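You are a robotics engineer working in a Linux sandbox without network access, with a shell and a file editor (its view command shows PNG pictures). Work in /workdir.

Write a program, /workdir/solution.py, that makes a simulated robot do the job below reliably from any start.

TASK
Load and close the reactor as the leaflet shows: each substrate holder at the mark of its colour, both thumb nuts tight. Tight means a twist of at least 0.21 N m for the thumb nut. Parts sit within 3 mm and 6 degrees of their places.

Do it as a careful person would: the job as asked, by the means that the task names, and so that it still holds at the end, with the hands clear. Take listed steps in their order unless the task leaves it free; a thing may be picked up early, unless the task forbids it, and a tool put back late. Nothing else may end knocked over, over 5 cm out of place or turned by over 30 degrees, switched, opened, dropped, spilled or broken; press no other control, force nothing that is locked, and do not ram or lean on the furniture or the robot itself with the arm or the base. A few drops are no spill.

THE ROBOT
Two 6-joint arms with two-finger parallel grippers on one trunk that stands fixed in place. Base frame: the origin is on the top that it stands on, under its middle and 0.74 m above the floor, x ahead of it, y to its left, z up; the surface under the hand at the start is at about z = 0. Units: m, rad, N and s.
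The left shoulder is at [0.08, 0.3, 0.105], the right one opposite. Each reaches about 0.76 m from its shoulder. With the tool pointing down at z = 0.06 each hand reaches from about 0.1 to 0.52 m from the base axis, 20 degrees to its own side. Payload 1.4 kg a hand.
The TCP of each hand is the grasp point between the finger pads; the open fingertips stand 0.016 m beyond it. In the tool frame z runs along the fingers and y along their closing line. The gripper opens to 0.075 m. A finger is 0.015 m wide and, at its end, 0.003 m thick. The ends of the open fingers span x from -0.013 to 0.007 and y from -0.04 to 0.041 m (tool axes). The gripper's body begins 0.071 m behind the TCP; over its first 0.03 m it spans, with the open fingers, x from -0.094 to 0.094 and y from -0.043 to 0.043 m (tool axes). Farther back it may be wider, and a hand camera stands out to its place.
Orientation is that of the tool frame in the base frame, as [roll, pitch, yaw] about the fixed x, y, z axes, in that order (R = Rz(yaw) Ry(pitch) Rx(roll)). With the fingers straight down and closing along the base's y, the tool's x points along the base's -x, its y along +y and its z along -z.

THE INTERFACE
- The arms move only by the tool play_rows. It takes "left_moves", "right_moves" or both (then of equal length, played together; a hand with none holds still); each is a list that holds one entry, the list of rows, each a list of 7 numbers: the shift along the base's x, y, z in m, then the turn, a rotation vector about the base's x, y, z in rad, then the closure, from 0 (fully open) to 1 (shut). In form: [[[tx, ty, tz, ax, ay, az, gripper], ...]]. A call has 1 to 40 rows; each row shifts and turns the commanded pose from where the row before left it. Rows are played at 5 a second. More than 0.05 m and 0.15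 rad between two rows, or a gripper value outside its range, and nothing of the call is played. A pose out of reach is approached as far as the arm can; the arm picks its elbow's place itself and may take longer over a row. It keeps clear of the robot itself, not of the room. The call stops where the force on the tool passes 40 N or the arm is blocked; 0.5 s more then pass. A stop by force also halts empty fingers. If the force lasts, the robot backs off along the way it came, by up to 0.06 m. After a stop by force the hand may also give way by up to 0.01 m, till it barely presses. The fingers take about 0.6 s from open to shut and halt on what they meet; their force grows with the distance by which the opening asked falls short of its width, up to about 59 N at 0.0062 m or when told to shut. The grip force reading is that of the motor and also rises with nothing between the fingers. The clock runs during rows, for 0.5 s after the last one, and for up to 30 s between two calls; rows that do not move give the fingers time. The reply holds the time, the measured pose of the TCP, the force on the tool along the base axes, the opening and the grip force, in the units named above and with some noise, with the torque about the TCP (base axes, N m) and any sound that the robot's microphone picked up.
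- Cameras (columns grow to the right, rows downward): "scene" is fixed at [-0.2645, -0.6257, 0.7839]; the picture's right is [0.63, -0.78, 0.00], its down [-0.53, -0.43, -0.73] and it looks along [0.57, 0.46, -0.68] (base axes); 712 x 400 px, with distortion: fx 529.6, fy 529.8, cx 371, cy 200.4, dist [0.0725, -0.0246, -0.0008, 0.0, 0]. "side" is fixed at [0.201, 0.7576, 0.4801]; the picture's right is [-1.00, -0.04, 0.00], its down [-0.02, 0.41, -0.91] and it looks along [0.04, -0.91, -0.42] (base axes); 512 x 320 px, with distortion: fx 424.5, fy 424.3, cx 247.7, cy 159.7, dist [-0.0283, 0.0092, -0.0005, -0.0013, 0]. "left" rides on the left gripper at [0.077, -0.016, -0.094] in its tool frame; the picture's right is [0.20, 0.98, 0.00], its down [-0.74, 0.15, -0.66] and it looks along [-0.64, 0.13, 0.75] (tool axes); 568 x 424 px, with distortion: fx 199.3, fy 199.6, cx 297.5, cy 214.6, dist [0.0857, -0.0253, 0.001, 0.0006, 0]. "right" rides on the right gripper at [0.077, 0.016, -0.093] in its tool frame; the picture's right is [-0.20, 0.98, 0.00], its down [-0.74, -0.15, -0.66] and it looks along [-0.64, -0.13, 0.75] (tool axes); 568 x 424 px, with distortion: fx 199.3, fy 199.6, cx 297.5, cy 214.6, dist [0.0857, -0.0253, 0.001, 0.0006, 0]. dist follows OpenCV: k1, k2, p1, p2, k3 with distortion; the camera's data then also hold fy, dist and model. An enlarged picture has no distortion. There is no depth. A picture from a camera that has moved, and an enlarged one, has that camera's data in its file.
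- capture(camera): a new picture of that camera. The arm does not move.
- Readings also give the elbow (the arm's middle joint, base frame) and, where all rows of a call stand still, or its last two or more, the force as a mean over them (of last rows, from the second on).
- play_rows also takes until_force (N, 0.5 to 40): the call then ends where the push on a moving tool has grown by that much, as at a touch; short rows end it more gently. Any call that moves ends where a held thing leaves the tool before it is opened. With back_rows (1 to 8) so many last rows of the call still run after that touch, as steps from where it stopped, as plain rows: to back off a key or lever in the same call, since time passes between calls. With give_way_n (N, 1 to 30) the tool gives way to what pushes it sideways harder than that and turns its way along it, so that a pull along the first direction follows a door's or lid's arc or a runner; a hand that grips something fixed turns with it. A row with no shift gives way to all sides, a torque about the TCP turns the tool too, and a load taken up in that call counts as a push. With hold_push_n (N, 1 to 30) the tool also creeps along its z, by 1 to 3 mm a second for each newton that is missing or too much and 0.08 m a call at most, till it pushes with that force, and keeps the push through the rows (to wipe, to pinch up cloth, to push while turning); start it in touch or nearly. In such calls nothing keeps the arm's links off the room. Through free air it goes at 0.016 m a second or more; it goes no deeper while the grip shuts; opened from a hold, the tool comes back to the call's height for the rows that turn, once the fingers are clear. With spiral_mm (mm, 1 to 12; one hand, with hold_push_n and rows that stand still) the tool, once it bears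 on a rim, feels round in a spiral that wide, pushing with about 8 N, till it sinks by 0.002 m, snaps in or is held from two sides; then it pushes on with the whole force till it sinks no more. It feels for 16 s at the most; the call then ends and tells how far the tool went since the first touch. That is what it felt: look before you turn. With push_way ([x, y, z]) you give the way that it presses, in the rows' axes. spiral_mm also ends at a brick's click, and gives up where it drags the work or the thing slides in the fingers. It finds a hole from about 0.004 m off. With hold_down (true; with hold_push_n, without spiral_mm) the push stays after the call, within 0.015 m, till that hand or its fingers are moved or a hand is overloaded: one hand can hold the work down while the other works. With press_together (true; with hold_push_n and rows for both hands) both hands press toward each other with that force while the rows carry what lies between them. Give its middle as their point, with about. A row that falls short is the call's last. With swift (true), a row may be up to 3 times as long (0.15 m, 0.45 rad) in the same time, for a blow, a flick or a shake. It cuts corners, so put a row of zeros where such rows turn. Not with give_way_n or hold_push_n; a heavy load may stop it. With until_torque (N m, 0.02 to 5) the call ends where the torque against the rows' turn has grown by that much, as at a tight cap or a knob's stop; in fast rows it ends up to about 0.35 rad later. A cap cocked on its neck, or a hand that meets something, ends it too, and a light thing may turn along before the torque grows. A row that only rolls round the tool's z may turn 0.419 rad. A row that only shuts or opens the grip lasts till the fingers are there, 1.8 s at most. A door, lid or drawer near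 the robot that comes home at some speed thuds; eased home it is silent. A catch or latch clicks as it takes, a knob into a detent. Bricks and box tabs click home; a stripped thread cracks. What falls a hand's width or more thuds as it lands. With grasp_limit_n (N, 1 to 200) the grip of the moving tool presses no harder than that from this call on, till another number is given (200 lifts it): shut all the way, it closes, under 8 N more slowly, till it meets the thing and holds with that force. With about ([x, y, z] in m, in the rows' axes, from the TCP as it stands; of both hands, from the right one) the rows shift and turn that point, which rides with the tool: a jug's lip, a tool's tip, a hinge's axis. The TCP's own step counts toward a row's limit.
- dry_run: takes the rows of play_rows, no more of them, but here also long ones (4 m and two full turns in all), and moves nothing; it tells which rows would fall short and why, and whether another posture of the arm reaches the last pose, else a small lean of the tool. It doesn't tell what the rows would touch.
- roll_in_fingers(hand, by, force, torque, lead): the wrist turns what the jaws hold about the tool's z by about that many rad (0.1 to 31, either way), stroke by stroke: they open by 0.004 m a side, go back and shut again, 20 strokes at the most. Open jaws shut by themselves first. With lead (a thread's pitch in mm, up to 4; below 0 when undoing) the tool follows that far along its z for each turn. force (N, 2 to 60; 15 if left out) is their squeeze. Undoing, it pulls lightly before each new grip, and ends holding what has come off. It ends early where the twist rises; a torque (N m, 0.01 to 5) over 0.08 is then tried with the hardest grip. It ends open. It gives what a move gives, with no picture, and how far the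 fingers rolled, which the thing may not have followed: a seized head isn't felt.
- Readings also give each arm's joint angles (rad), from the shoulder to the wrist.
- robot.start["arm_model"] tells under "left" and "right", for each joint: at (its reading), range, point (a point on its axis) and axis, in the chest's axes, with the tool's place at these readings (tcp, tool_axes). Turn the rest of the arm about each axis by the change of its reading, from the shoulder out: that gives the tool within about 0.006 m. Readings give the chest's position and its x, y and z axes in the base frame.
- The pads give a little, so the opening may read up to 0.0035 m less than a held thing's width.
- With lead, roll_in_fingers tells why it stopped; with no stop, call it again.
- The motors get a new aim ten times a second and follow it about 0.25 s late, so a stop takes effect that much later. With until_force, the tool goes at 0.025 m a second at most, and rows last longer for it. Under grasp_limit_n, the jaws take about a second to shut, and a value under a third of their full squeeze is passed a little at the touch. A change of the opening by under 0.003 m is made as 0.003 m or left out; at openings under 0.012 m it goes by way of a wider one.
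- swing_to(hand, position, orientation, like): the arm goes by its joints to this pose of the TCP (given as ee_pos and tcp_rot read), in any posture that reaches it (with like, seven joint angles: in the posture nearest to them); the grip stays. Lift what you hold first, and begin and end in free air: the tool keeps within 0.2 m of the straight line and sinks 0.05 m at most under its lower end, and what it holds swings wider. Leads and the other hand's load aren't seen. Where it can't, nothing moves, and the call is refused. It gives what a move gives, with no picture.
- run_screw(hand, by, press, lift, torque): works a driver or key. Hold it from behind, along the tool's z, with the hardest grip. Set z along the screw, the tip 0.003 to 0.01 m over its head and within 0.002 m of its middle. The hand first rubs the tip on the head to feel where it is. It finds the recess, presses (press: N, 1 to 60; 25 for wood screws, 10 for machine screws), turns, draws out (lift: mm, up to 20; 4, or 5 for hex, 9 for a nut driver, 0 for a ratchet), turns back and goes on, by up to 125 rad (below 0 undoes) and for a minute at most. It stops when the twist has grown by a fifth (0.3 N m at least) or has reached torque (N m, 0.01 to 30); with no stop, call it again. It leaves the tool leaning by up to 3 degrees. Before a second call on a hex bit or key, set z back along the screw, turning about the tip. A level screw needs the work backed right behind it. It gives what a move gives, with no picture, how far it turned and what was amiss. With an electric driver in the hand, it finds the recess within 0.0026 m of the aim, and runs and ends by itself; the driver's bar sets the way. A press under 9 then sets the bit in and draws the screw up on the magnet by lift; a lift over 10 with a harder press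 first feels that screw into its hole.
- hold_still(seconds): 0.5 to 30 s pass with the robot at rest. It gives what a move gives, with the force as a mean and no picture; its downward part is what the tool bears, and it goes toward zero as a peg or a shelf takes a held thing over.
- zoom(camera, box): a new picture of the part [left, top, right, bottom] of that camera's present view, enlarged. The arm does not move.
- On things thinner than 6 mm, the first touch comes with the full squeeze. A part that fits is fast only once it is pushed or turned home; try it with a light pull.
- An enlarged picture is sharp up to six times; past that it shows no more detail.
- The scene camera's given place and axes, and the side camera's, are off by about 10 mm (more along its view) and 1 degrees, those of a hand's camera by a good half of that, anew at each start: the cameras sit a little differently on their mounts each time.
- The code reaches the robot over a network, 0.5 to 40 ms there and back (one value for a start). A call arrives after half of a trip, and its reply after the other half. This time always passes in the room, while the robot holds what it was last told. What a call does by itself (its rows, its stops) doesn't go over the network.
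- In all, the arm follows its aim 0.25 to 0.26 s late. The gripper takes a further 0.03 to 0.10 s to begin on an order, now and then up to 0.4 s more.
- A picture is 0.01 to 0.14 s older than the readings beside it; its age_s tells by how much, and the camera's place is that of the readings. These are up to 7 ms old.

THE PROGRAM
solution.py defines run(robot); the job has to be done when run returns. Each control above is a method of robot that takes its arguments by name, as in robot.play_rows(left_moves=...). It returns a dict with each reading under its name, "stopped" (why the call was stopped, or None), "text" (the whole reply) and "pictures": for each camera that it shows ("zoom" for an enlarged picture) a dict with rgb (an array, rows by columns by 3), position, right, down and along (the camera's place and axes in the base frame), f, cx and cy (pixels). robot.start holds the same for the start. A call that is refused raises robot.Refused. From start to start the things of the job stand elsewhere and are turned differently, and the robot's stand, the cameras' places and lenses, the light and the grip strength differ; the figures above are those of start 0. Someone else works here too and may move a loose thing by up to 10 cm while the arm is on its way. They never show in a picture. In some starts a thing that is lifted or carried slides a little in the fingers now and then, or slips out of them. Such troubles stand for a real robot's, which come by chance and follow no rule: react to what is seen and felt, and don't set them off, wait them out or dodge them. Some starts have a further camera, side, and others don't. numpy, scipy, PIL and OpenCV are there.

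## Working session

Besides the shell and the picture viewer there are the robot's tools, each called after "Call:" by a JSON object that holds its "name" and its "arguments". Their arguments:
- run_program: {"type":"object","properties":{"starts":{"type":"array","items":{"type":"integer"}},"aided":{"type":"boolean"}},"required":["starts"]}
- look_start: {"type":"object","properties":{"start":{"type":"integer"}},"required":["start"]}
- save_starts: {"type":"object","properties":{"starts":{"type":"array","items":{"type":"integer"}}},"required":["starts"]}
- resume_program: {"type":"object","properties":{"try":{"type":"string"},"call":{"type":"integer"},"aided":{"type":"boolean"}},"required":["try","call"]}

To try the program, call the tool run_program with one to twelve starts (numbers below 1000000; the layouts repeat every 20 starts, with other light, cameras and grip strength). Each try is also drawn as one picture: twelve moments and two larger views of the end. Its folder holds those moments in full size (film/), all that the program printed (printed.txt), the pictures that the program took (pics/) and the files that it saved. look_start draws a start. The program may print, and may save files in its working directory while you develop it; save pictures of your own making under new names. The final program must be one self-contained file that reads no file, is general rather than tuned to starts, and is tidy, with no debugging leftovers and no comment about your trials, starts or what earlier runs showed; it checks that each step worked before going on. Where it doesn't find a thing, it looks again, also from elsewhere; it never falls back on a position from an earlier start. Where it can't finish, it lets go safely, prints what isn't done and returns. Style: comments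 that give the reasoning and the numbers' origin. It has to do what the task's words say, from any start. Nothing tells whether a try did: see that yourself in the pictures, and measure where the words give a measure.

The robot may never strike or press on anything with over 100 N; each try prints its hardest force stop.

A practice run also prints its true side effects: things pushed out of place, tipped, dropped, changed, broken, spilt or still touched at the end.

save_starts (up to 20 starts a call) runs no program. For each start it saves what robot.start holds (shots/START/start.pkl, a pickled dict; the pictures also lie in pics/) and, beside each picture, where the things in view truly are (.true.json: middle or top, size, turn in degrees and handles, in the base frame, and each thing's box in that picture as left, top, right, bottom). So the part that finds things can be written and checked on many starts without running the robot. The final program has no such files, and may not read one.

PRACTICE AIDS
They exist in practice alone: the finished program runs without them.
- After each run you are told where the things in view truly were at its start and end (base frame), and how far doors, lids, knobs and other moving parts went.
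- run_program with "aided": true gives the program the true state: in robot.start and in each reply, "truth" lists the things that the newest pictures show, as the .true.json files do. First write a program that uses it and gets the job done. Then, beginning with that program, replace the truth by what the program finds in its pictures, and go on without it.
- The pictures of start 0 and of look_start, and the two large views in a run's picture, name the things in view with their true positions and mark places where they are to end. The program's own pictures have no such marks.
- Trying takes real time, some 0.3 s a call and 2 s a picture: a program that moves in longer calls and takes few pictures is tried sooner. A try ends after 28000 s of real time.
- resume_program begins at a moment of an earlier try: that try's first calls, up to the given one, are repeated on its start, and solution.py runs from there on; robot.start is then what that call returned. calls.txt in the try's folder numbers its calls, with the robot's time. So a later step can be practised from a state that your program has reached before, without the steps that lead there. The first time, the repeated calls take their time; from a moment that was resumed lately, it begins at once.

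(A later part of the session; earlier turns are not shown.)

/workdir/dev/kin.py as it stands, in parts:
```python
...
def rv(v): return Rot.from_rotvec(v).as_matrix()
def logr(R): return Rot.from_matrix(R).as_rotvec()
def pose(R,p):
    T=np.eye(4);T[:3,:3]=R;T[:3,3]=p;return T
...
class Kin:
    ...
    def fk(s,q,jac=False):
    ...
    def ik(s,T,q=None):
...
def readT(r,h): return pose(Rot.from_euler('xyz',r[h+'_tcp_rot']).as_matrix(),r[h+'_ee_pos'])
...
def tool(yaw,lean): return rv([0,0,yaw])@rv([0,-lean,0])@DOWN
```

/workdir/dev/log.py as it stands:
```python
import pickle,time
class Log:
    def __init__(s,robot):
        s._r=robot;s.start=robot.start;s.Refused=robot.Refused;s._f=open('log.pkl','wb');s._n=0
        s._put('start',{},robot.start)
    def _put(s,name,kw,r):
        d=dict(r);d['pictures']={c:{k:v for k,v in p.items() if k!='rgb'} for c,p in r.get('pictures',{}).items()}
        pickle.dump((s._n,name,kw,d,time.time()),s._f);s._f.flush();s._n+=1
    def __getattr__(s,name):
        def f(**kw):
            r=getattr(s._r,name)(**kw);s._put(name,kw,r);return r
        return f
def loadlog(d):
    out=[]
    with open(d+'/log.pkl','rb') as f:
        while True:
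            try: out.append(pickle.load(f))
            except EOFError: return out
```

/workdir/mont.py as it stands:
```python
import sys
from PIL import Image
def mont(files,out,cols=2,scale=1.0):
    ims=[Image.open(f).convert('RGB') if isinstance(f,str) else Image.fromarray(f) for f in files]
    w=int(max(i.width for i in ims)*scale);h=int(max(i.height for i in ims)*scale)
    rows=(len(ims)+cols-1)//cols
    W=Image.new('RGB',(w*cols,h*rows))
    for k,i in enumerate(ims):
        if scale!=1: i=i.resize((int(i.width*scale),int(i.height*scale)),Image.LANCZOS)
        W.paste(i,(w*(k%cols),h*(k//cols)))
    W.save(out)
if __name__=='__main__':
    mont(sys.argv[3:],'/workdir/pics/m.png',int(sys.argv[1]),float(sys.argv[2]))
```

```bash
cd /workdir; ls runs/*; cat > dev/a1.py <<'E'
import sys,glob; sys.path.insert(0,'dev')
from kin import *; from log import *
np.set_printoptions(precision=1,suppress=True,linewidth=200)
L=loadlog(sorted(glob.glob('runs/*'))[-1])
K=Kin(L[0][3],'left');T=readT(L[0][3],'left');C=T.copy();T0=T.copy()
t0=L[0][4]
for n,name,kw,r,t in L[1:]:
    if name!='play_rows': print(n,name,round(t-t0,2));t0=t;continue
    for row in kw['left_moves'][0]:
        C[:3,3]+=row[:3];C[:3,:3]=rv(row[3:6])@C[:3,:3]
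    T=readT(r,'left');q=np.array(r['left_joint angles'])[J]
    if n<40 or n%3==0 or n>158: print(n,r['time'],round(t-t0,2),'cmd',(C[:3,3]-T0[:3,3])*1e3,'got',(T[:3,3]-T0[:3,3])*1e3,logr(T[:3,:3]@C[:3,:3].T)*1e3,'dq',(K.ik(T)-K.ik(C))*1e3,'F',r['left_contact_force'],r['left_width'])
    t0=t
E
python3 dev/a1.py
```

```text
runs/002_start0:
calls.txt
film
film.png
pics
printed.txt
solution.py

runs/003_start0:
calls.txt
film
film.png
log.pkl
pics
printed.txt
solution.py
1 0.8 0.64 cmd [0. 0. 0.] got [ 0.  -0.2  0. ] [ 0.  0. -1.] dq [ 0.6  0.  -0.   0.   0.  -0.4] F [-0.5, 1.1, -0.1] 0.075
2 1.5 0.57 cmd [0. 0. 0.] got [ 0.  -0.2  0. ] [ 0.  0. -1.] dq [ 0.6  0.  -0.   0.   0.  -0.4] F [0.1, -0.4, -0.6] 0.075
3 2.2 0.58 cmd [0. 0. 0.] got [ 0.  -0.2  0. ] [ 0.  0. -1.] dq [ 0.6  0.  -0.   0.   0.  -0.4] F [0.5, 0.7, 0.6] 0.075
4 2.9 0.6 cmd [-10.   0.   0.] got [-9.7  0.  -3.8] [-0. 18.  0.] dq [-0.1 18.5 -7.5  7.  -0.2 -0.1] F [3.6, 0.4, 0.8] 0.075
5 3.6 0.56 cmd [-9.  0.  0.] got [-9.7  0.1 -3.8] [-0. 18.  0.] dq [-0.3 14.3 -1.6  5.3 -0.2 -0.3] F [1.1, 0.1, -0.2] 0.075
6 4.3 0.59 cmd [-8.  0.  0.] got [-9.6 -0.2 -3.7] [-0.  18.  -2.2] dq [ 0.8 10.6  3.2  4.2 -0.1 -1.4] F [1.2, -0.9, -0.2] 0.075
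7 5.0 0.57 cmd [-7.  0.  0.] got [-9.6 -0.2 -3.7] [ 1. 20. -2.] dq [ 1.2  8.4  6.8  4.9  0.8 -0.8] F [-1.8, 0.7, -1.4] 0.075
8 5.8 0.99 cmd [-6.  0.  0.] got [-8.6 -0.1 -2.8] [-0. 16. -0.] dq [ 0.3  4.5  7.9  3.6 -0.2  0.2] F [-2.9, 0.5, -1.8] 0.075
9 6.5 0.55 cmd [-5.  0.  0.] got [-7.6 -0.2 -2.2] [-0. 11.  0.] dq [ 0.5 -0.4 11.5 -0.1 -0.1  0.5] F [-1.7, -0.1, -0.9] 0.075
10 7.2 0.55 cmd [-4.  0.  0.] got [-6.7 -0.1 -1.4] [-0.  8.  0.] dq [ 0.3 -3.7 12.4 -0.7 -0.1  0.3] F [-2.8, 0.8, -1.3] 0.075
11 7.9 0.57 cmd [-3.  0.  0.] got [-5.9 -0.2 -0.7] [-0.  4.  0.] dq [ 0.6 -8.5 15.6 -3.2 -0.1  0.6] F [-3.3, 0.2, -1.0] 0.075
12 8.6 0.57 cmd [-2.  0.  0.] got [-3.8  0.   1.2] [ 0. -3. -0.] dq [  0.1 -10.4   9.6  -2.2   0.    0.1] F [-3.0, -0.3, -1.6] 0.075
13 9.3 0.54 cmd [-3.  0.  0.] got [-3.7  0.1  1.2] [ 0. -3. -0.] dq [-0.2 -5.7  2.8 -0.1  0.  -0.2] F [-3.1, -0.8, -0.2] 0.075
14 10.0 0.58 cmd [-4.  0.  0.] got [-3.8 -0.2  1.2] [ 0. -5. -1.] dq [ 0.7 -3.9 -0.2 -0.9  0.1 -0.3] F [0.7, -0.8, -0.4] 0.075
15 10.7 0.57 cmd [-5.  0.  0.] got [-3.9 -0.2  1.1] [ 0. -5. -1.] dq [ 0.6 -0.1 -5.2  0.3  0.1 -0.4] F [0.5, 0.2, 1.0] 0.075
16 11.4 0.98 cmd [-6.  0.  0.] got [-4.3  0.4  0.7] [ 0. -3. -0.] dq [-1.1  4.4 -9.5  2.2  0.  -1.1] F [0.9, 0.4, 0.5] 0.075
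17 12.2 0.58 cmd [-7.  0.  0.] got [-6.5 -0.3 -1. ] [-0.  6. -2.] dq [ 1.   8.  -6.2  4.2 -0.  -1. ] F [2.6, 1.0, 1.1] 0.075
18 12.9 0.58 cmd [-8.  0.  0.] got [-6.9 -0.6 -1.7] [-0.  10.  -2.2] dq [  1.8  14.4 -11.7   7.3  -0.1  -0.4] F [3.4, -0.2, 0.6] 0.075
19 13.6 0.58 cmd [-9.  0.  0.] got [-8.  -0.2 -2.4] [-0.  11.  -2.2] dq [ 0.7 14.8 -9.2  5.5 -0.1 -1.4] F [4.6, -0.4, 1.9] 0.075
20 14.3 0.57 cmd [-10.   0.   0.] got [-9.2 -0.1 -2.5] [-0.  15.  -2.2] dq [  0.5  17.9 -12.4   9.5  -0.1  -1.7] F [3.0, -0.6, 1.3] 0.075
21 15.0 0.55 cmd [-11.   0.   0.] got [-9.9 -0.3 -2.4] [-0.  15.  -2.2] dq [  1.   19.1 -14.5  10.4  -0.1  -1.2] F [3.0, 0.2, 1.5] 0.075
22 15.7 0.54 cmd [-12.   0.   0.] got [-11.3  -0.1  -3.1] [-0. 16. -2.] dq [  0.4  18.3 -10.3   8.   -0.1  -1.6] F [3.4, 0.3, 0.2] 0.075
23 16.4 0.5 cmd [-13.   0.   0.] got [-12.4  -0.3  -2.2] [ 1. 15. -2.] dq [  1.4  17.  -12.2  10.2   0.9  -0.6] F [2.6, -0.7, 0.9] 0.075
24 17.1 0.95 cmd [-14.   0.   0.] got [-13.8  -0.3  -2. ] [ 1. 15. -2.] dq [  1.4  15.4 -10.6  10.2   0.9  -0.6] F [2.3, -0.9, 1.1] 0.075
25 17.8 0.55 cmd [-15.   0.   0.] got [-14.5  -0.3  -2.6] [-0.  17.  -2.2] dq [  1.   18.5 -12.1  10.6  -0.1  -1.2] F [1.8, 1.1, 0.5] 0.075
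26 18.6 0.58 cmd [-16.   0.   0.] got [-15.1  -0.1  -2.3] [-0. 17. -0.] dq [  0.2  20.1 -15.5  12.4  -0.2   0.2] F [2.9, 0.3, 1.3] 0.075
27 19.3 0.61 cmd [-17.   0.   0.] got [-16.7   0.   -2.7] [-0.  17.  -2.2] dq [  0.2  17.6 -10.3   9.7  -0.1  -2. ] F [2.5, -0.4, 1.6] 0.075
28 20.0 0.59 cmd [-18.   0.   0.] got [-17.9   0.   -1.9] [-0. 15. -1.] dq [  0.1  14.8 -10.   10.2  -0.1  -0.9] F [3.9, 0.5, 0.6] 0.075
29 20.7 0.58 cmd [-17.   0.   0.] got [-17.9   0.2  -1.9] [ 1. 17. -0.] dq [-0.1 12.7 -6.7 11.   0.8 -0.2] F [2.1, 0.0, 1.5] 0.075
30 21.4 0.6 cmd [-16.   0.   0.] got [-17.8   0.2  -1.8] [ 1. 17. -0.] dq [-0.1  9.  -2.  10.   0.8 -0.1] F [0.0, 0.3, -0.2] 0.075
31 22.1 0.61 cmd [-15.   0.   0.] got [-17.7   0.5  -1.8] [ 1. 17. -0.] dq [-0.9  5.3  3.2  8.6  0.9 -0.9] F [-1.4, -0.4, -1.7] 0.075
32 22.8 0.97 cmd [-14.   0.   0.] got [-17.6   0.1  -1.7] [ 1. 17. -0.] dq [0.2 1.6 7.9 7.5 0.8 0.2] F [-1.8, -0.6, -1.1] 0.075
33 23.5 0.55 cmd [-13.   0.   0.] got [-15.9   0.1  -0.2] [-0.  9. -0.] dq [-0.2 -3.2  7.   5.2 -0.1 -0.2] F [-3.0, 0.5, -1.4] 0.075
34 24.2 0.54 cmd [-12.   0.   0.] got [-15.1  -0.5   0.2] [-0.   6.  -2.2] dq [ 1.7 -6.9  9.9  2.9 -0.1 -0.5] F [-2.6, -0.4, -0.4] 0.075
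35 24.9 0.54 cmd [-11.   0.   0.] got [-13.9  -0.7   1.2] [-0.   2.  -2.2] dq [ 2.2 -9.8  9.3  2.5 -0.   0. ] F [-3.2, -0.6, -2.1] 0.075
36 25.7 0.56 cmd [-10.   0.   0.] got [-12.8  -0.3   0.9] [-0.   1.  -2.2] dq [  1.1 -10.5  11.3   0.2   0.   -1. ] F [-2.0, -0.4, -1.4] 0.075
37 26.4 0.57 cmd [-10.   1.   0.] got [-12.5   0.2   0.8] [-0.  1. -0.] dq [ 2.2 -9.3 10.   0.2 -0.   2.2] F [-3.1, -0.9, -1.4] 0.075
38 27.1 0.55 cmd [-10.   2.   0.] got [-12.7   0.6   0.9] [-0.  1. -0.] dq [  3.8 -10.1  10.7   0.3  -0.1   3.8] F [-1.3, -0.3, -0.5] 0.075
39 27.8 0.57 cmd [-10.   3.   0.] got [-12.7   0.6   0.9] [-0.  1. -0.] dq [  6.5 -10.1  10.7   0.3  -0.1   6.5] F [-2.5, -0.2, -1.2] 0.075
42 29.9 0.6 cmd [-10.   6.   0.] got [-12.2   3.6   0.8] [-0.  1.  2.] dq [ 6.2 -8.1  8.4  0.6 -0.1  8.2] F [-1.7, -1.1, -0.4] 0.075
45 32.1 0.6 cmd [-10.   7.   0.] got [-12.1   5.7   0.7] [-0.  1.  2.] dq [ 3.2 -7.7  8.2  0.4 -0.1  5.2] F [-2.6, -0.3, -1.0] 0.075
48 34.2 0.94 cmd [-10.   4.   0.] got [-12.2   4.3   0.8] [-0.   1.  -2.2] dq [-0.5 -8.   8.2  0.8  0.  -2.7] F [-1.9, 0.1, -0.3] 0.075
51 36.3 0.58 cmd [-10.   1.   0.] got [-12.    3.2   0.8] [-0.   1.  -2.2] dq [-5.6 -7.2  7.1  1.2  0.1 -7.8] F [-2.6, 1.3, -0.4] 0.075
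54 38.5 0.56 cmd [-10.  -2.   0.] got [-12.1  -0.2   0.9] [ 0.   1.  -3.2] dq [-4.4 -7.6  7.3  1.4  0.1 -7.6] F [-2.2, 1.0, -0.9] 0.075
57 40.6 0.53 cmd [-10.  -5.   0.] got [-11.8  -2.7   0.9] [-0.   1.  -2.2] dq [-5.8 -6.5  5.7  1.9  0.1 -8. ] F [-1.8, 0.5, 0.0] 0.075
60 42.7 0.54 cmd [-10.  -8.   0.] got [-11.7  -6.5   1. ] [-0.   1.  -2.2] dq [-3.6 -6.   4.7  2.4  0.1 -5.8] F [-2.0, -0.6, -0.6] 0.075
63 44.9 0.58 cmd [-10.  -5.   0.] got [-11.7  -5.1   1.1] [ 0. -1. -0.] dq [ 0.4 -7.9  6.5  0.4  0.   0.4] F [-0.7, 0.3, -0.2] 0.075
66 47.0 0.66 cmd [-10.  -2.   0.] got [-11.6  -4.    1. ] [-0.  1.  2.] dq [ 5.2 -5.4  3.8  2.5 -0.1  7.2] F [-2.1, -0.8, -1.2] 0.075
69 49.1 0.64 cmd [-10.   0.   1.] got [-11.6  -1.6   1. ] [ 0. -1.  2.] dq [ 4.1 -7.7 10.5 -4.  -0.1  6.1] F [-2.6, -0.1, -1.5] 0.075
72 51.3 1.03 cmd [-10.   0.   4.] got [-11.3  -1.6   3.3] [ 0. -1.  2.] dq [ 4.1 -6.6 11.9 -6.3 -0.1  6.1] F [-2.2, 0.1, -1.1] 0.075
75 53.4 0.66 cmd [-10.   0.   7.] got [-10.4  -1.4   6.9] [ 1. -4.  2.] dq [ 4.  -5.7  7.6 -6.   1.   6. ] F [-3.3, 0.7, -0.6] 0.075
78 55.5 0.61 cmd [-10.   0.   6.] got [-10.4  -1.2   7.7] [ 1. -4.  2.] dq [ 3.5 -5.1 -0.3  1.4  1.   5.5] F [-1.0, -0.1, 0.8] 0.075
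81 57.7 0.62 cmd [-10.   0.   3.] got [-10.2  -1.2   7.4] [ 1. -6.  2.] dq [  3.5  -5.6 -10.8  10.3   1.    5.5] F [0.6, 0.1, 1.1] 0.075
84 59.8 0.66 cmd [-10.   0.  -0.] got [-9.9 -1.1  4.6] [ 1. -6.  2.] dq [  3.2  -4.5 -13.1  11.5   1.    5.2] F [0.4, 0.1, 1.4] 0.075
87 62.0 0.65 cmd [-10.   0.  -3.] got [-10.8  -1.4   1. ] [ 0. -3.  2.] dq [ 3.6 -5.6 -8.6 11.1 -0.   5.6] F [1.8, -0.5, 1.3] 0.075
90 64.1 0.61 cmd [-10.   0.  -6.] got [-10.1  -1.   -1.9] [ 0. -5.  2.] dq [  2.5  -4.8 -10.4  10.2   0.    4.5] F [1.0, 0.7, 1.2] 0.075
93 66.2 0.58 cmd [-10.   0.  -7.] got [-9.9 -0.8 -3.7] [ 1. -5.  2.] dq [ 2.4 -4.2 -8.2  7.3  1.   4.4] F [-0.4, 0.3, -0.1] 0.075
96 68.4 0.94 cmd [-10.   0.  -4.] got [-10.1  -0.9  -3.6] [ 1. -5.  2.] dq [ 2.6 -5.3  4.9 -4.6  1.   4.6] F [-0.4, 0.2, -1.6] 0.075
99 70.5 0.64 cmd [-10.   0.  -1.] got [-10.7  -1.   -2.3] [ 0. -1.  2.] dq [ 2.5 -4.1 10.7 -7.7 -0.1  4.5] F [-2.8, -1.1, -1.2] 0.075
102 72.6 0.57 cmd [-10.   0.  -0.] got [-11.3  -0.6  -0.3] [-7.   1.  -1.2] dq [-1.3 -4.5  7.7 -2.3 -7.  -2.6] F [-3.1, 0.6, -1.2] 0.075
105 74.8 0.6 cmd [-10.   0.  -0.] got [-10.6   0.2   0.4] [-12.8  -0.9  -3.7] dq [ -5.7  -3.9   3.4  -1.1 -12.6  -9.7] F [-2.7, -0.3, -1.0] 0.075
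108 77.0 0.62 cmd [-10.   0.  -0.] got [-11.    0.5   0.5] [10.2  1.1 -0.5] dq [ 3.3 -2.9  2.3  1.8 10.1  3. ] F [-0.2, -0.2, -0.3] 0.075
111 79.3 1.13 cmd [-10.   0.  -0.] got [-10.4  -0.4   0.4] [10. -1.  2.] dq [ 5.3 -2.6  1.7 -0.2  9.9  7.4] F [-3.2, -0.5, -1.0] 0.075
114 81.5 0.61 cmd [-10.   0.  -0.] got [-10.9   0.4   0.7] [20.   0.   4.3] dq [ 7.3 -4.   2.2  1.2 19.8 11.9] F [-1.7, -0.5, -0.9] 0.075
117 83.6 0.6 cmd [-10.   0.  -0.] got [-11.   -0.1   0.8] [-3.   1.  -4.7] dq [-0.5 -2.9  1.1  3.  -2.9 -5.2] F [-2.1, -0.9, -1.3] 0.075
120 85.7 0.67 cmd [-10.   0.  -0.] got [-10.9   0.4   0.7] [-10.  -1.  -2.] dq [-5.3 -4.6  3.6  0.1 -9.9 -7.4] F [3.9, 0.8, 1.6] 0.075
123 87.9 0.62 cmd [-10.   0.  -0.] got [-10.7  -0.4   0.4] [-8.  -7.  -2.9] dq [-2.  -9.9 11.1 -8.2 -7.8 -5.2] F [-5.0, -0.2, -2.3] 0.075
126 90.0 0.94 cmd [-10.   0.  -0.] got [-9.8 -0.3 -0.2] [-7.1  3.  -2.8] dq [-1.9  3.8 -4.   3.2 -6.8 -5.1] F [0.2, 0.7, -0.1] 0.075
129 92.1 0.6 cmd [-10.   0.  -0.] got [-9.8 -0.2 -3. ] [-5. 22. -3.] dq [ -1.3  22.3 -15.2  14.9  -5.   -4.5] F [3.2, -0.2, 1.5] 0.075
132 94.3 0.61 cmd [-10.   0.  -0.] got [-10.    0.3  -2.5] [-3.  19.  -3.2] dq [ -1.8  18.4 -12.3  13.   -3.1  -5. ] F [3.2, 0.6, 0.6] 0.075
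135 96.4 0.57 cmd [-10.   0.  -0.] got [-8.9  0.  -2.7] [-2.9 19.  -3.3] dq [ -1.1  22.8 -17.6  13.8  -3.2  -4.3] F [2.3, -0.4, 1.4] 0.075
138 98.5 0.64 cmd [-10.   0.  -0.] got [-10.5   0.   -1.3] [-3.  -2.  -3.2] dq [-0.9 -4.2 10.7 -8.4 -3.  -4.1] F [-2.2, 0.0, -1.4] 0.075
141 100.7 0.57 cmd [-10.   0.  -0.] got [-11.1   0.2   0.4] [ -3.9  -8.  -10. ] dq [ -1.  -12.3  14.2  -9.8  -3.8 -11. ] F [-2.7, 0.3, -1.3] 0.075
144 102.8 0.57 cmd [-10.   0.  -0.] got [-10.8  -0.9   1.1] [-2.8 -5.1 -7. ] dq [ 2.1 -8.   6.  -3.  -2.7 -4.9] F [-2.7, 0.4, 0.0] 0.075
147 104.9 0.58 cmd [-10.   0.  -0.] got [-10.8  -1.5   1.1] [-1.8 -5.1  5. ] dq [ 2.6 -8.2  6.3 -3.2 -1.9  7.6] F [-1.8, 0.0, 0.4] 0.075
150 107.1 0.96 cmd [-10.   0.  -0.] got [-10.7  -0.6   1.1] [-3. -5. 11.] dq [-1.  -7.9  5.8 -3.1 -3.  10. ] F [-1.7, -0.5, -0.2] 0.075
153 109.2 0.56 cmd [-10.   0.  -0.] got [-10.8   0.3   1.3] [-4.1 -5.9  8.9] dq [-3.7 -9.1  6.5 -3.4 -4.1  5.1] F [-0.8, 0.9, 0.7] 0.075
156 111.3 0.56 cmd [-10.   0.  -0.] got [-10.7  -0.1   1.3] [-3.2 -5.9  6.9] dq [-2.  -8.6  5.8 -3.2 -3.2  4.9] F [1.6, 1.1, 0.4] 0.075
159 113.5 0.59 cmd [-10.   0.  -0.] got [-10.5  -0.3   1. ] [-3.1 -6.  -9.1] dq [ 0.6 -7.7  5.7 -3.9 -2.9 -8.6] F [-2.2, 0.1, -1.2] 0.075
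160 114.2 0.56 cmd [-10.   0.  -0.] got [-10.3  -1.3   1.3] [ -3.   -6.  -10.1] dq [ 3.4 -6.8  3.2 -2.4 -2.9 -6.7] F [1.1, 0.7, 1.1] 0.075
161 115.7 1.14 cmd [ -10. -100.   -0.] got [-10.9 -99.4   1.3] [-5.  -6.  -5.1] dq [ -1.7 -11.    9.8  -5.8  -3.2  -6.8] F [-3.9, 2.1, -1.8] 0.075
162 116.4 0.54 cmd [ -10. -100.   -0.] got [-10.6 -99.6   1.4] [-5.  -8.  -5.1] dq [ -1.2 -11.5   9.8  -7.2  -2.7  -6.3] F [-2.4, 0.6, -1.6] 0.075
163 117.9 1.09 cmd [ -10. -100.   -0.] got [-10.5 -99.7   1.5] [-5.  -8.  -5.1] dq [ -1.  -10.9   8.5  -6.5  -2.7  -6.1] F [-4.4, 0.5, -1.5] 0.075
164 119.4 1.17 cmd [-10.   0.  -0.] got [-9.9 -2.  -3.1] [-3.  15.   2.1] dq [ 3.7 14.8 -5.6  5.7 -3.3  5.7] F [3.2, -0.4, 1.4] 0.075
165 120.2 0.97 cmd [-10.   0.  -0.] got [-9.9 -2.  -3. ] [-3.  15.   2.1] dq [ 3.7 14.8 -6.   6.1 -3.3  5.7] F [3.2, -0.3, 0.5] 0.075
166 121.7 1.22 cmd [-10.   0.  -0.] got [-10.   -1.9  -3. ] [-3.  15.   2.1] dq [ 3.4 14.4 -5.4  5.9 -3.3  5.4] F [3.1, -0.7, 0.9] 0.075
167 hold_still 2.62
168 126.7 1.34 cmd [90.  0. -0.] got [90.3 -1.6 -3.7] [-5.5 16.   4. ] dq [  2.   16.1 -11.2  10.9  -2.3   7.9] F [0.7, -0.2, -0.3] 0.075
169 127.4 0.98 cmd [90.  0. -0.] got [90.1 -1.9 -3.6] [-5.5 16.   4. ] dq [  2.8  15.3 -10.5  11.   -1.9   8.6] F [3.0, -0.1, 1.1] 0.075
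170 128.9 1.11 cmd [90.  0. -0.] got [90.1 -1.9 -3.6] [-5.5 16.   4. ] dq [  2.8  15.3 -10.5  11.   -1.9   8.6] F [2.9, -0.4, 0.1] 0.075
171 130.4 1.15 cmd [ 90.   0. 100.] got [ 88.1  -1.7 101. ] [-5.4 -6.   3.9] dq [  2.5 -15.6  20.3 -10.8  -1.7   8.2] F [-4.9, -0.2, -3.6] 0.075
172 131.1 0.54 cmd [ 90.   0. 100.] got [ 88.1  -1.7 101.2] [-5.4 -6.   3.9] dq [  2.5 -15.2  18.7  -9.7  -1.7   8.2] F [-3.7, 0.5, -2.4] 0.075
173 132.6 1.08 cmd [ 90.   0. 100.] got [ 88.2  -1.7 101.2] [-5.4 -6.   3.9] dq [  2.5 -14.7  18.   -9.5  -1.7   8.2] F [-2.9, 0.0, -2.4] 0.075
174 134.1 1.19 cmd [90.  0. -0.] got [90.2 -1.6 -3.5] [-5.5 12.   4. ] dq [ 2.1 12.  -5.4  5.2 -2.2  7.9] F [4.3, -0.3, 2.0] 0.075
175 134.8 0.98 cmd [90.  0. -0.] got [90.1 -1.6 -3.7] [-5.5 12.   4. ] dq [ 2.1 11.6 -4.1  4.3 -2.2  7.9] F [2.3, -0.6, 0.9] 0.075
176 136.4 1.11 cmd [90.  0. -0.] got [90.1 -1.6 -3.7] [-5.5 12.   4. ] dq [ 2.1 11.6 -4.1  4.3 -2.2  7.9] F [3.3, 0.0, 1.1] 0.075
177 137.1 0.56 cmd [90.  0. -0.] got [90.  -1.6 -3.7] [-5.5 12.   4. ] dq [ 2.1 11.2 -3.5  4.2 -2.2  7.9] F [3.0, 0.2, 0.2] 0.075
178 capture 0.61
179 zoom 0.48
180 138.0 0.72 cmd [90.  0. -0.] got [89.8 -1.5 -3.7] [-5.5 14.   4. ] dq [ 1.8 12.3 -5.5  7.1 -2.4  7.7] F [0.8, 0.6, 0.4] 0.056
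181 capture 0.54
182 zoom 0.46
183 138.9 0.73 cmd [90.  0. -0.] got [89.9 -1.9 -3.7] [-3.7 14.   2.9] dq [ 3.5 12.7 -6.1  7.3 -0.5  7.5] F [1.8, 0.1, 0.4] 0.038
184 capture 0.58
185 zoom 0.45
186 139.9 0.72 cmd [90.  0. -0.] got [89.8 -1.3 -3.7] [-5.5 14.   4. ] dq [ 1.3 12.3 -5.5  7.1 -2.6  7.3] F [2.8, -0.4, 0.5] 0.019
187 capture 0.62
188 zoom 0.48
189 140.8 0.71 cmd [90.  0. -0.] got [89.8 -1.4 -3.7] [-3.7 14.   4.9] dq [ 2.4 12.3 -5.5  7.1 -0.1  8.3] F [0.0, -0.4, -0.3] 0.0
190 capture 0.53
191 zoom 0.49
```

```bash
cd /workdir
cd runs/003_start0/pics; python3 /workdir/mont.py 3 1 178_left.png 184_left.png 190_left.png 179_zoom.png 185_zoom.png 191_zoom.png
```

```text
Traceback (most recent call last):
  File "/workdir/mont.py", line 13, in <module>
    mont(sys.argv[3:],'/workdir/pics/m.png',int(sys.argv[1]),float(sys.argv[2]))
    ~~~~^^^^^^^^^^^^^^^^^^^^^^^^^^^^^^^^^^^^^^^^^^^^^^^^^^^^^^^^^^^^^^^^^^^^^^^^
  File "/workdir/mont.py", line 4, in mont
    ims=[Image.open(f).convert('RGB') if isinstance(f,str) else Image.fromarray(f) for f in files]
         ~~~~~~~~~~^^^
    fp = builtins.open(filename, "rb")
FileNotFoundError: [Errno 2] No such file or directory: '178_left.png'
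```

View /workdir/pics/m.png

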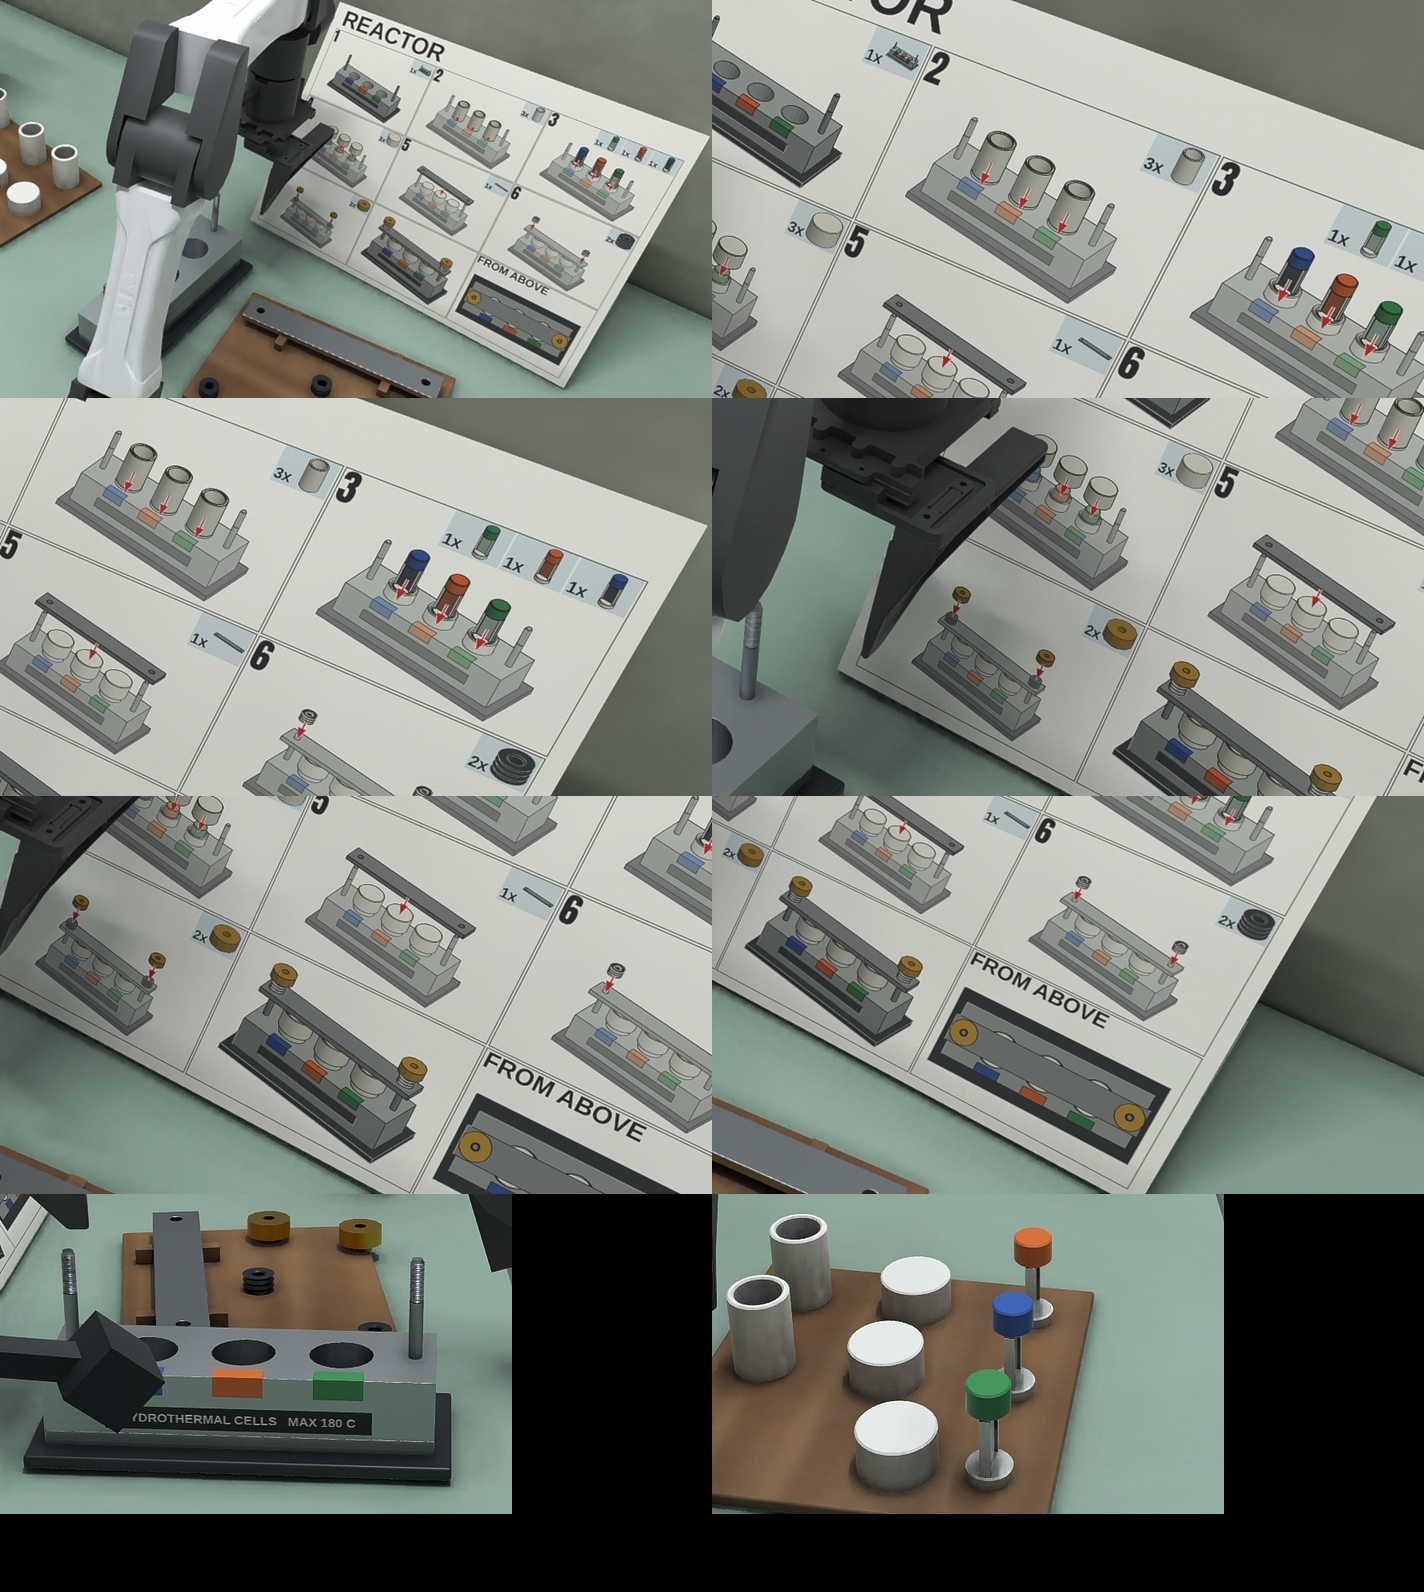

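```bash
cd /workdir/runs/003_start0/pics; ls *.png; L=($(ls *_left.png)); Z=($(ls *_zoom.png)); python3 /workdir/mont.py 3 0.8 ${L[1]} ${L[3]} ${L[5]} ${Z[0]} ${Z[2]} ${Z[4]}; cat ${Z[0]%.png}.json
```

```text
000_left.png
000_right.png
000_scene.png
000_side.png
201_left.png
202_zoom.png
204_left.png
205_zoom.png
207_left.png
208_zoom.png
210_left.png
211_zoom.png
213_left.png
214_zoom.png
{"position": [0.375, 0.2766, 0.1655], "right": [-0.1819, 0.9772, -0.1096], "down": [0.359, 0.1698, 0.9178], "along": [0.9155, 0.1276, -0.3817], "f": 567.0, "cx": 277.4, "cy": 209.6, "age_s": 0.026}
```

View /workdir/pics/m.png

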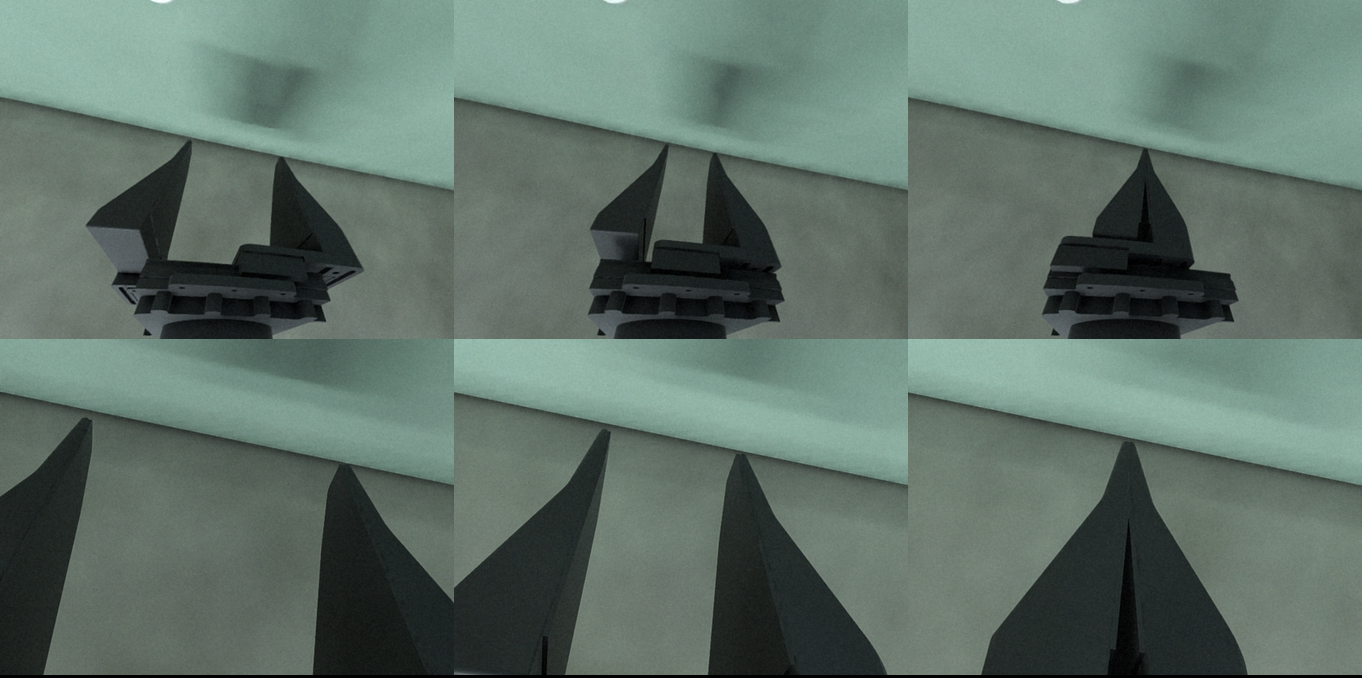

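```bash
cd /workdir; cat > dev/log.py <<'E'
import pickle,time,cv2
import numpy as np
class Log:
    def __init__(s,robot):
        s._r=robot;s.start=robot.start;s.Refused=robot.Refused;s._f=open('log.pkl','wb');s._n=0
        s._put('start',{},robot.start)
    def _put(s,name,kw,r):
        d=dict(r);d['pictures']={c:{k:v for k,v in p.items() if k!='rgb'} for c,p in r.get('pictures',{}).items()}
        pickle.dump((s._n,name,kw,d,time.time()),s._f);s._f.flush();s._n+=1
    def __getattr__(s,name):
        def f(**kw):
            r=getattr(s._r,name)(**kw);s._put(name,kw,r);return r
        return f
def loadlog(d):
    import glob
    out=[]
    with open(d+'/log.pkl','rb') as f:
        while True:
            try: out.append(pickle.load(f))
            except Exception: break
    files=[f for f in sorted(glob.glob(d+'/pics/*.png'),key=lambda f:int(f.split('/')[-1].split('_')[0])) if '/000_' not in f]
    k=0
    for n,name,kw,r,t in out:
        for c,p in r['pictures'].items():
            if n==0: p['file']=f'{d}/pics/000_{c}.png'
            elif k<len(files): p['file']=files[k];k+=1
    return out
def withrgb(p):
    p=dict(p);p['rgb']=cv2.imread(p['file'])[:,:,::-1].copy();return p
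E
cat > dev/base.py <<'E'
CAM={'left':([0.077,-0.016,-0.094],[[0.20,0.98,0],[-0.74,0.15,-0.66],[-0.64,0.13,0.75]]),'right':([0.077,0.016,-0.094],[[-0.20,0.98,0],[-0.74,-0.15,-0.66],[-0.64,-0.13,0.75]])}
class A:
    def __init__(s,robot,h):
        s.r=robot;s.h=h;s.K=Kin(robot.start,h);s.cmd=readT(robot.start,h);s.q=s.K.ik(s.cmd);s.g=0
        s.cam=pose(np.array(CAM[h][1]).T,CAM[h][0]);s.last=robot.start
    def play(s,Ts,**kw):
        rows=[]
        for T in Ts:
            rows.append([*map(float,T[:3,3]-s.cmd[:3,3]),*map(float,logr(T[:3,:3]@s.cmd[:3,:3].T)),s.g]);s.cmd=T
        for i in range(0,len(rows),40):
            s.last=s.r.play_rows(**{s.h+'_moves':[rows[i:i+40]]},**kw)
            t=s.last['text'].split('chest')[0].split('\n')[17:]
            if s.last['stopped'] or any(t): print(s.last['stopped'],t)
        return s.last
    def goq(s,q):
        n=1
        while True:
            Ts=[s.K.fk(s.q+(q-s.q)*k/n) for k in range(n+1)]
            if all(np.linalg.norm(a[:3,3]-b[:3,3])<0.04 and np.linalg.norm(logr(a[:3,:3]@b[:3,:3].T))<0.14 for a,b in zip(Ts,Ts[1:])): break
            n+=1
        s.q=q;return s.play(Ts[1:]+Ts[-1:])
    def proj(s,T,P):
        C=T@s.cam;X=(np.array(P)-C[:3,3])@C[:3,:3]
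        return X[:,:2]/np.maximum(X[:,2:],1e-3)*205+[297,214]
    def zoomon(s,P,m=18):
        u=s.proj(s.cmd,P);lo=np.maximum(u.min(0)-m,0);hi=np.minimum(u.max(0)+m,[568,424])
        return s.r.zoom(camera=s.h,box=[int(lo[0]),int(lo[1]),int(hi[0]),int(hi[1])])
def corners(t):
    return np.array([rv([0,0,np.radians(t['yaw'])])@(np.array([i,j,k])*t['size']/2)+t['centre'] for i in(-1,1) for j in(-1,1) for k in (-1,1)])
E
cat > dev/e2.py <<'E'
def run(robot):
    robot=Log(robot);rng=np.random.default_rng(1)
    tr=robot.start['truth'];B=[t for t in tr if t['name']=='reactor block'][0]
    arms={h:A(robot,h) for h in('left','right')}
    park=np.array([-0.3,-0.05,1.6,1.45,1.57,0])
    for a in arms.values():
        a.goq(park)
    for h,a in arms.items():
        a.g=1
        Q=[]
        while len(Q)<30:
            q=rng.uniform([-0.3,-0.4,0.7,0.6,0.7,-1.9],[1.4,0.9,2.2,1.5,2.4,1.9])
            T=a.K.fk(q);C=T@a.cam
            if T[2,3]<0.16 or C[2,3]<0.19 or T[0,3]>0.42 or C[0,3]>0.42: continue
            if min(np.hypot(X[0,3]-.06,abs(X[1,3])-.3) for X in(T,C))<0.15 or min(T[0,3],C[0,3])<0.14: continue
            if T[1,3]*(1 if h=='left' else -1)<-0.08: continue
            u=a.proj(T,corners(B))
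            if u.min()<10 or u[:,0].max()>558 or u[:,1].max()>215: continue
            Q.append(q)
        while Q:
            i=np.argmin([np.abs(q-a.q).sum() for q in Q]);q=Q.pop(i)
            if min(a.K.fk(a.q+(q-a.q)*k/8)[2,3] for k in range(9))<0.15: continue
            a.goq(q);a.zoomon(corners(B))
        a.goq(park)
E
cat dev/kin.py dev/log.py dev/base.py dev/e2.py > solution.py
```

```text
(no output)
```

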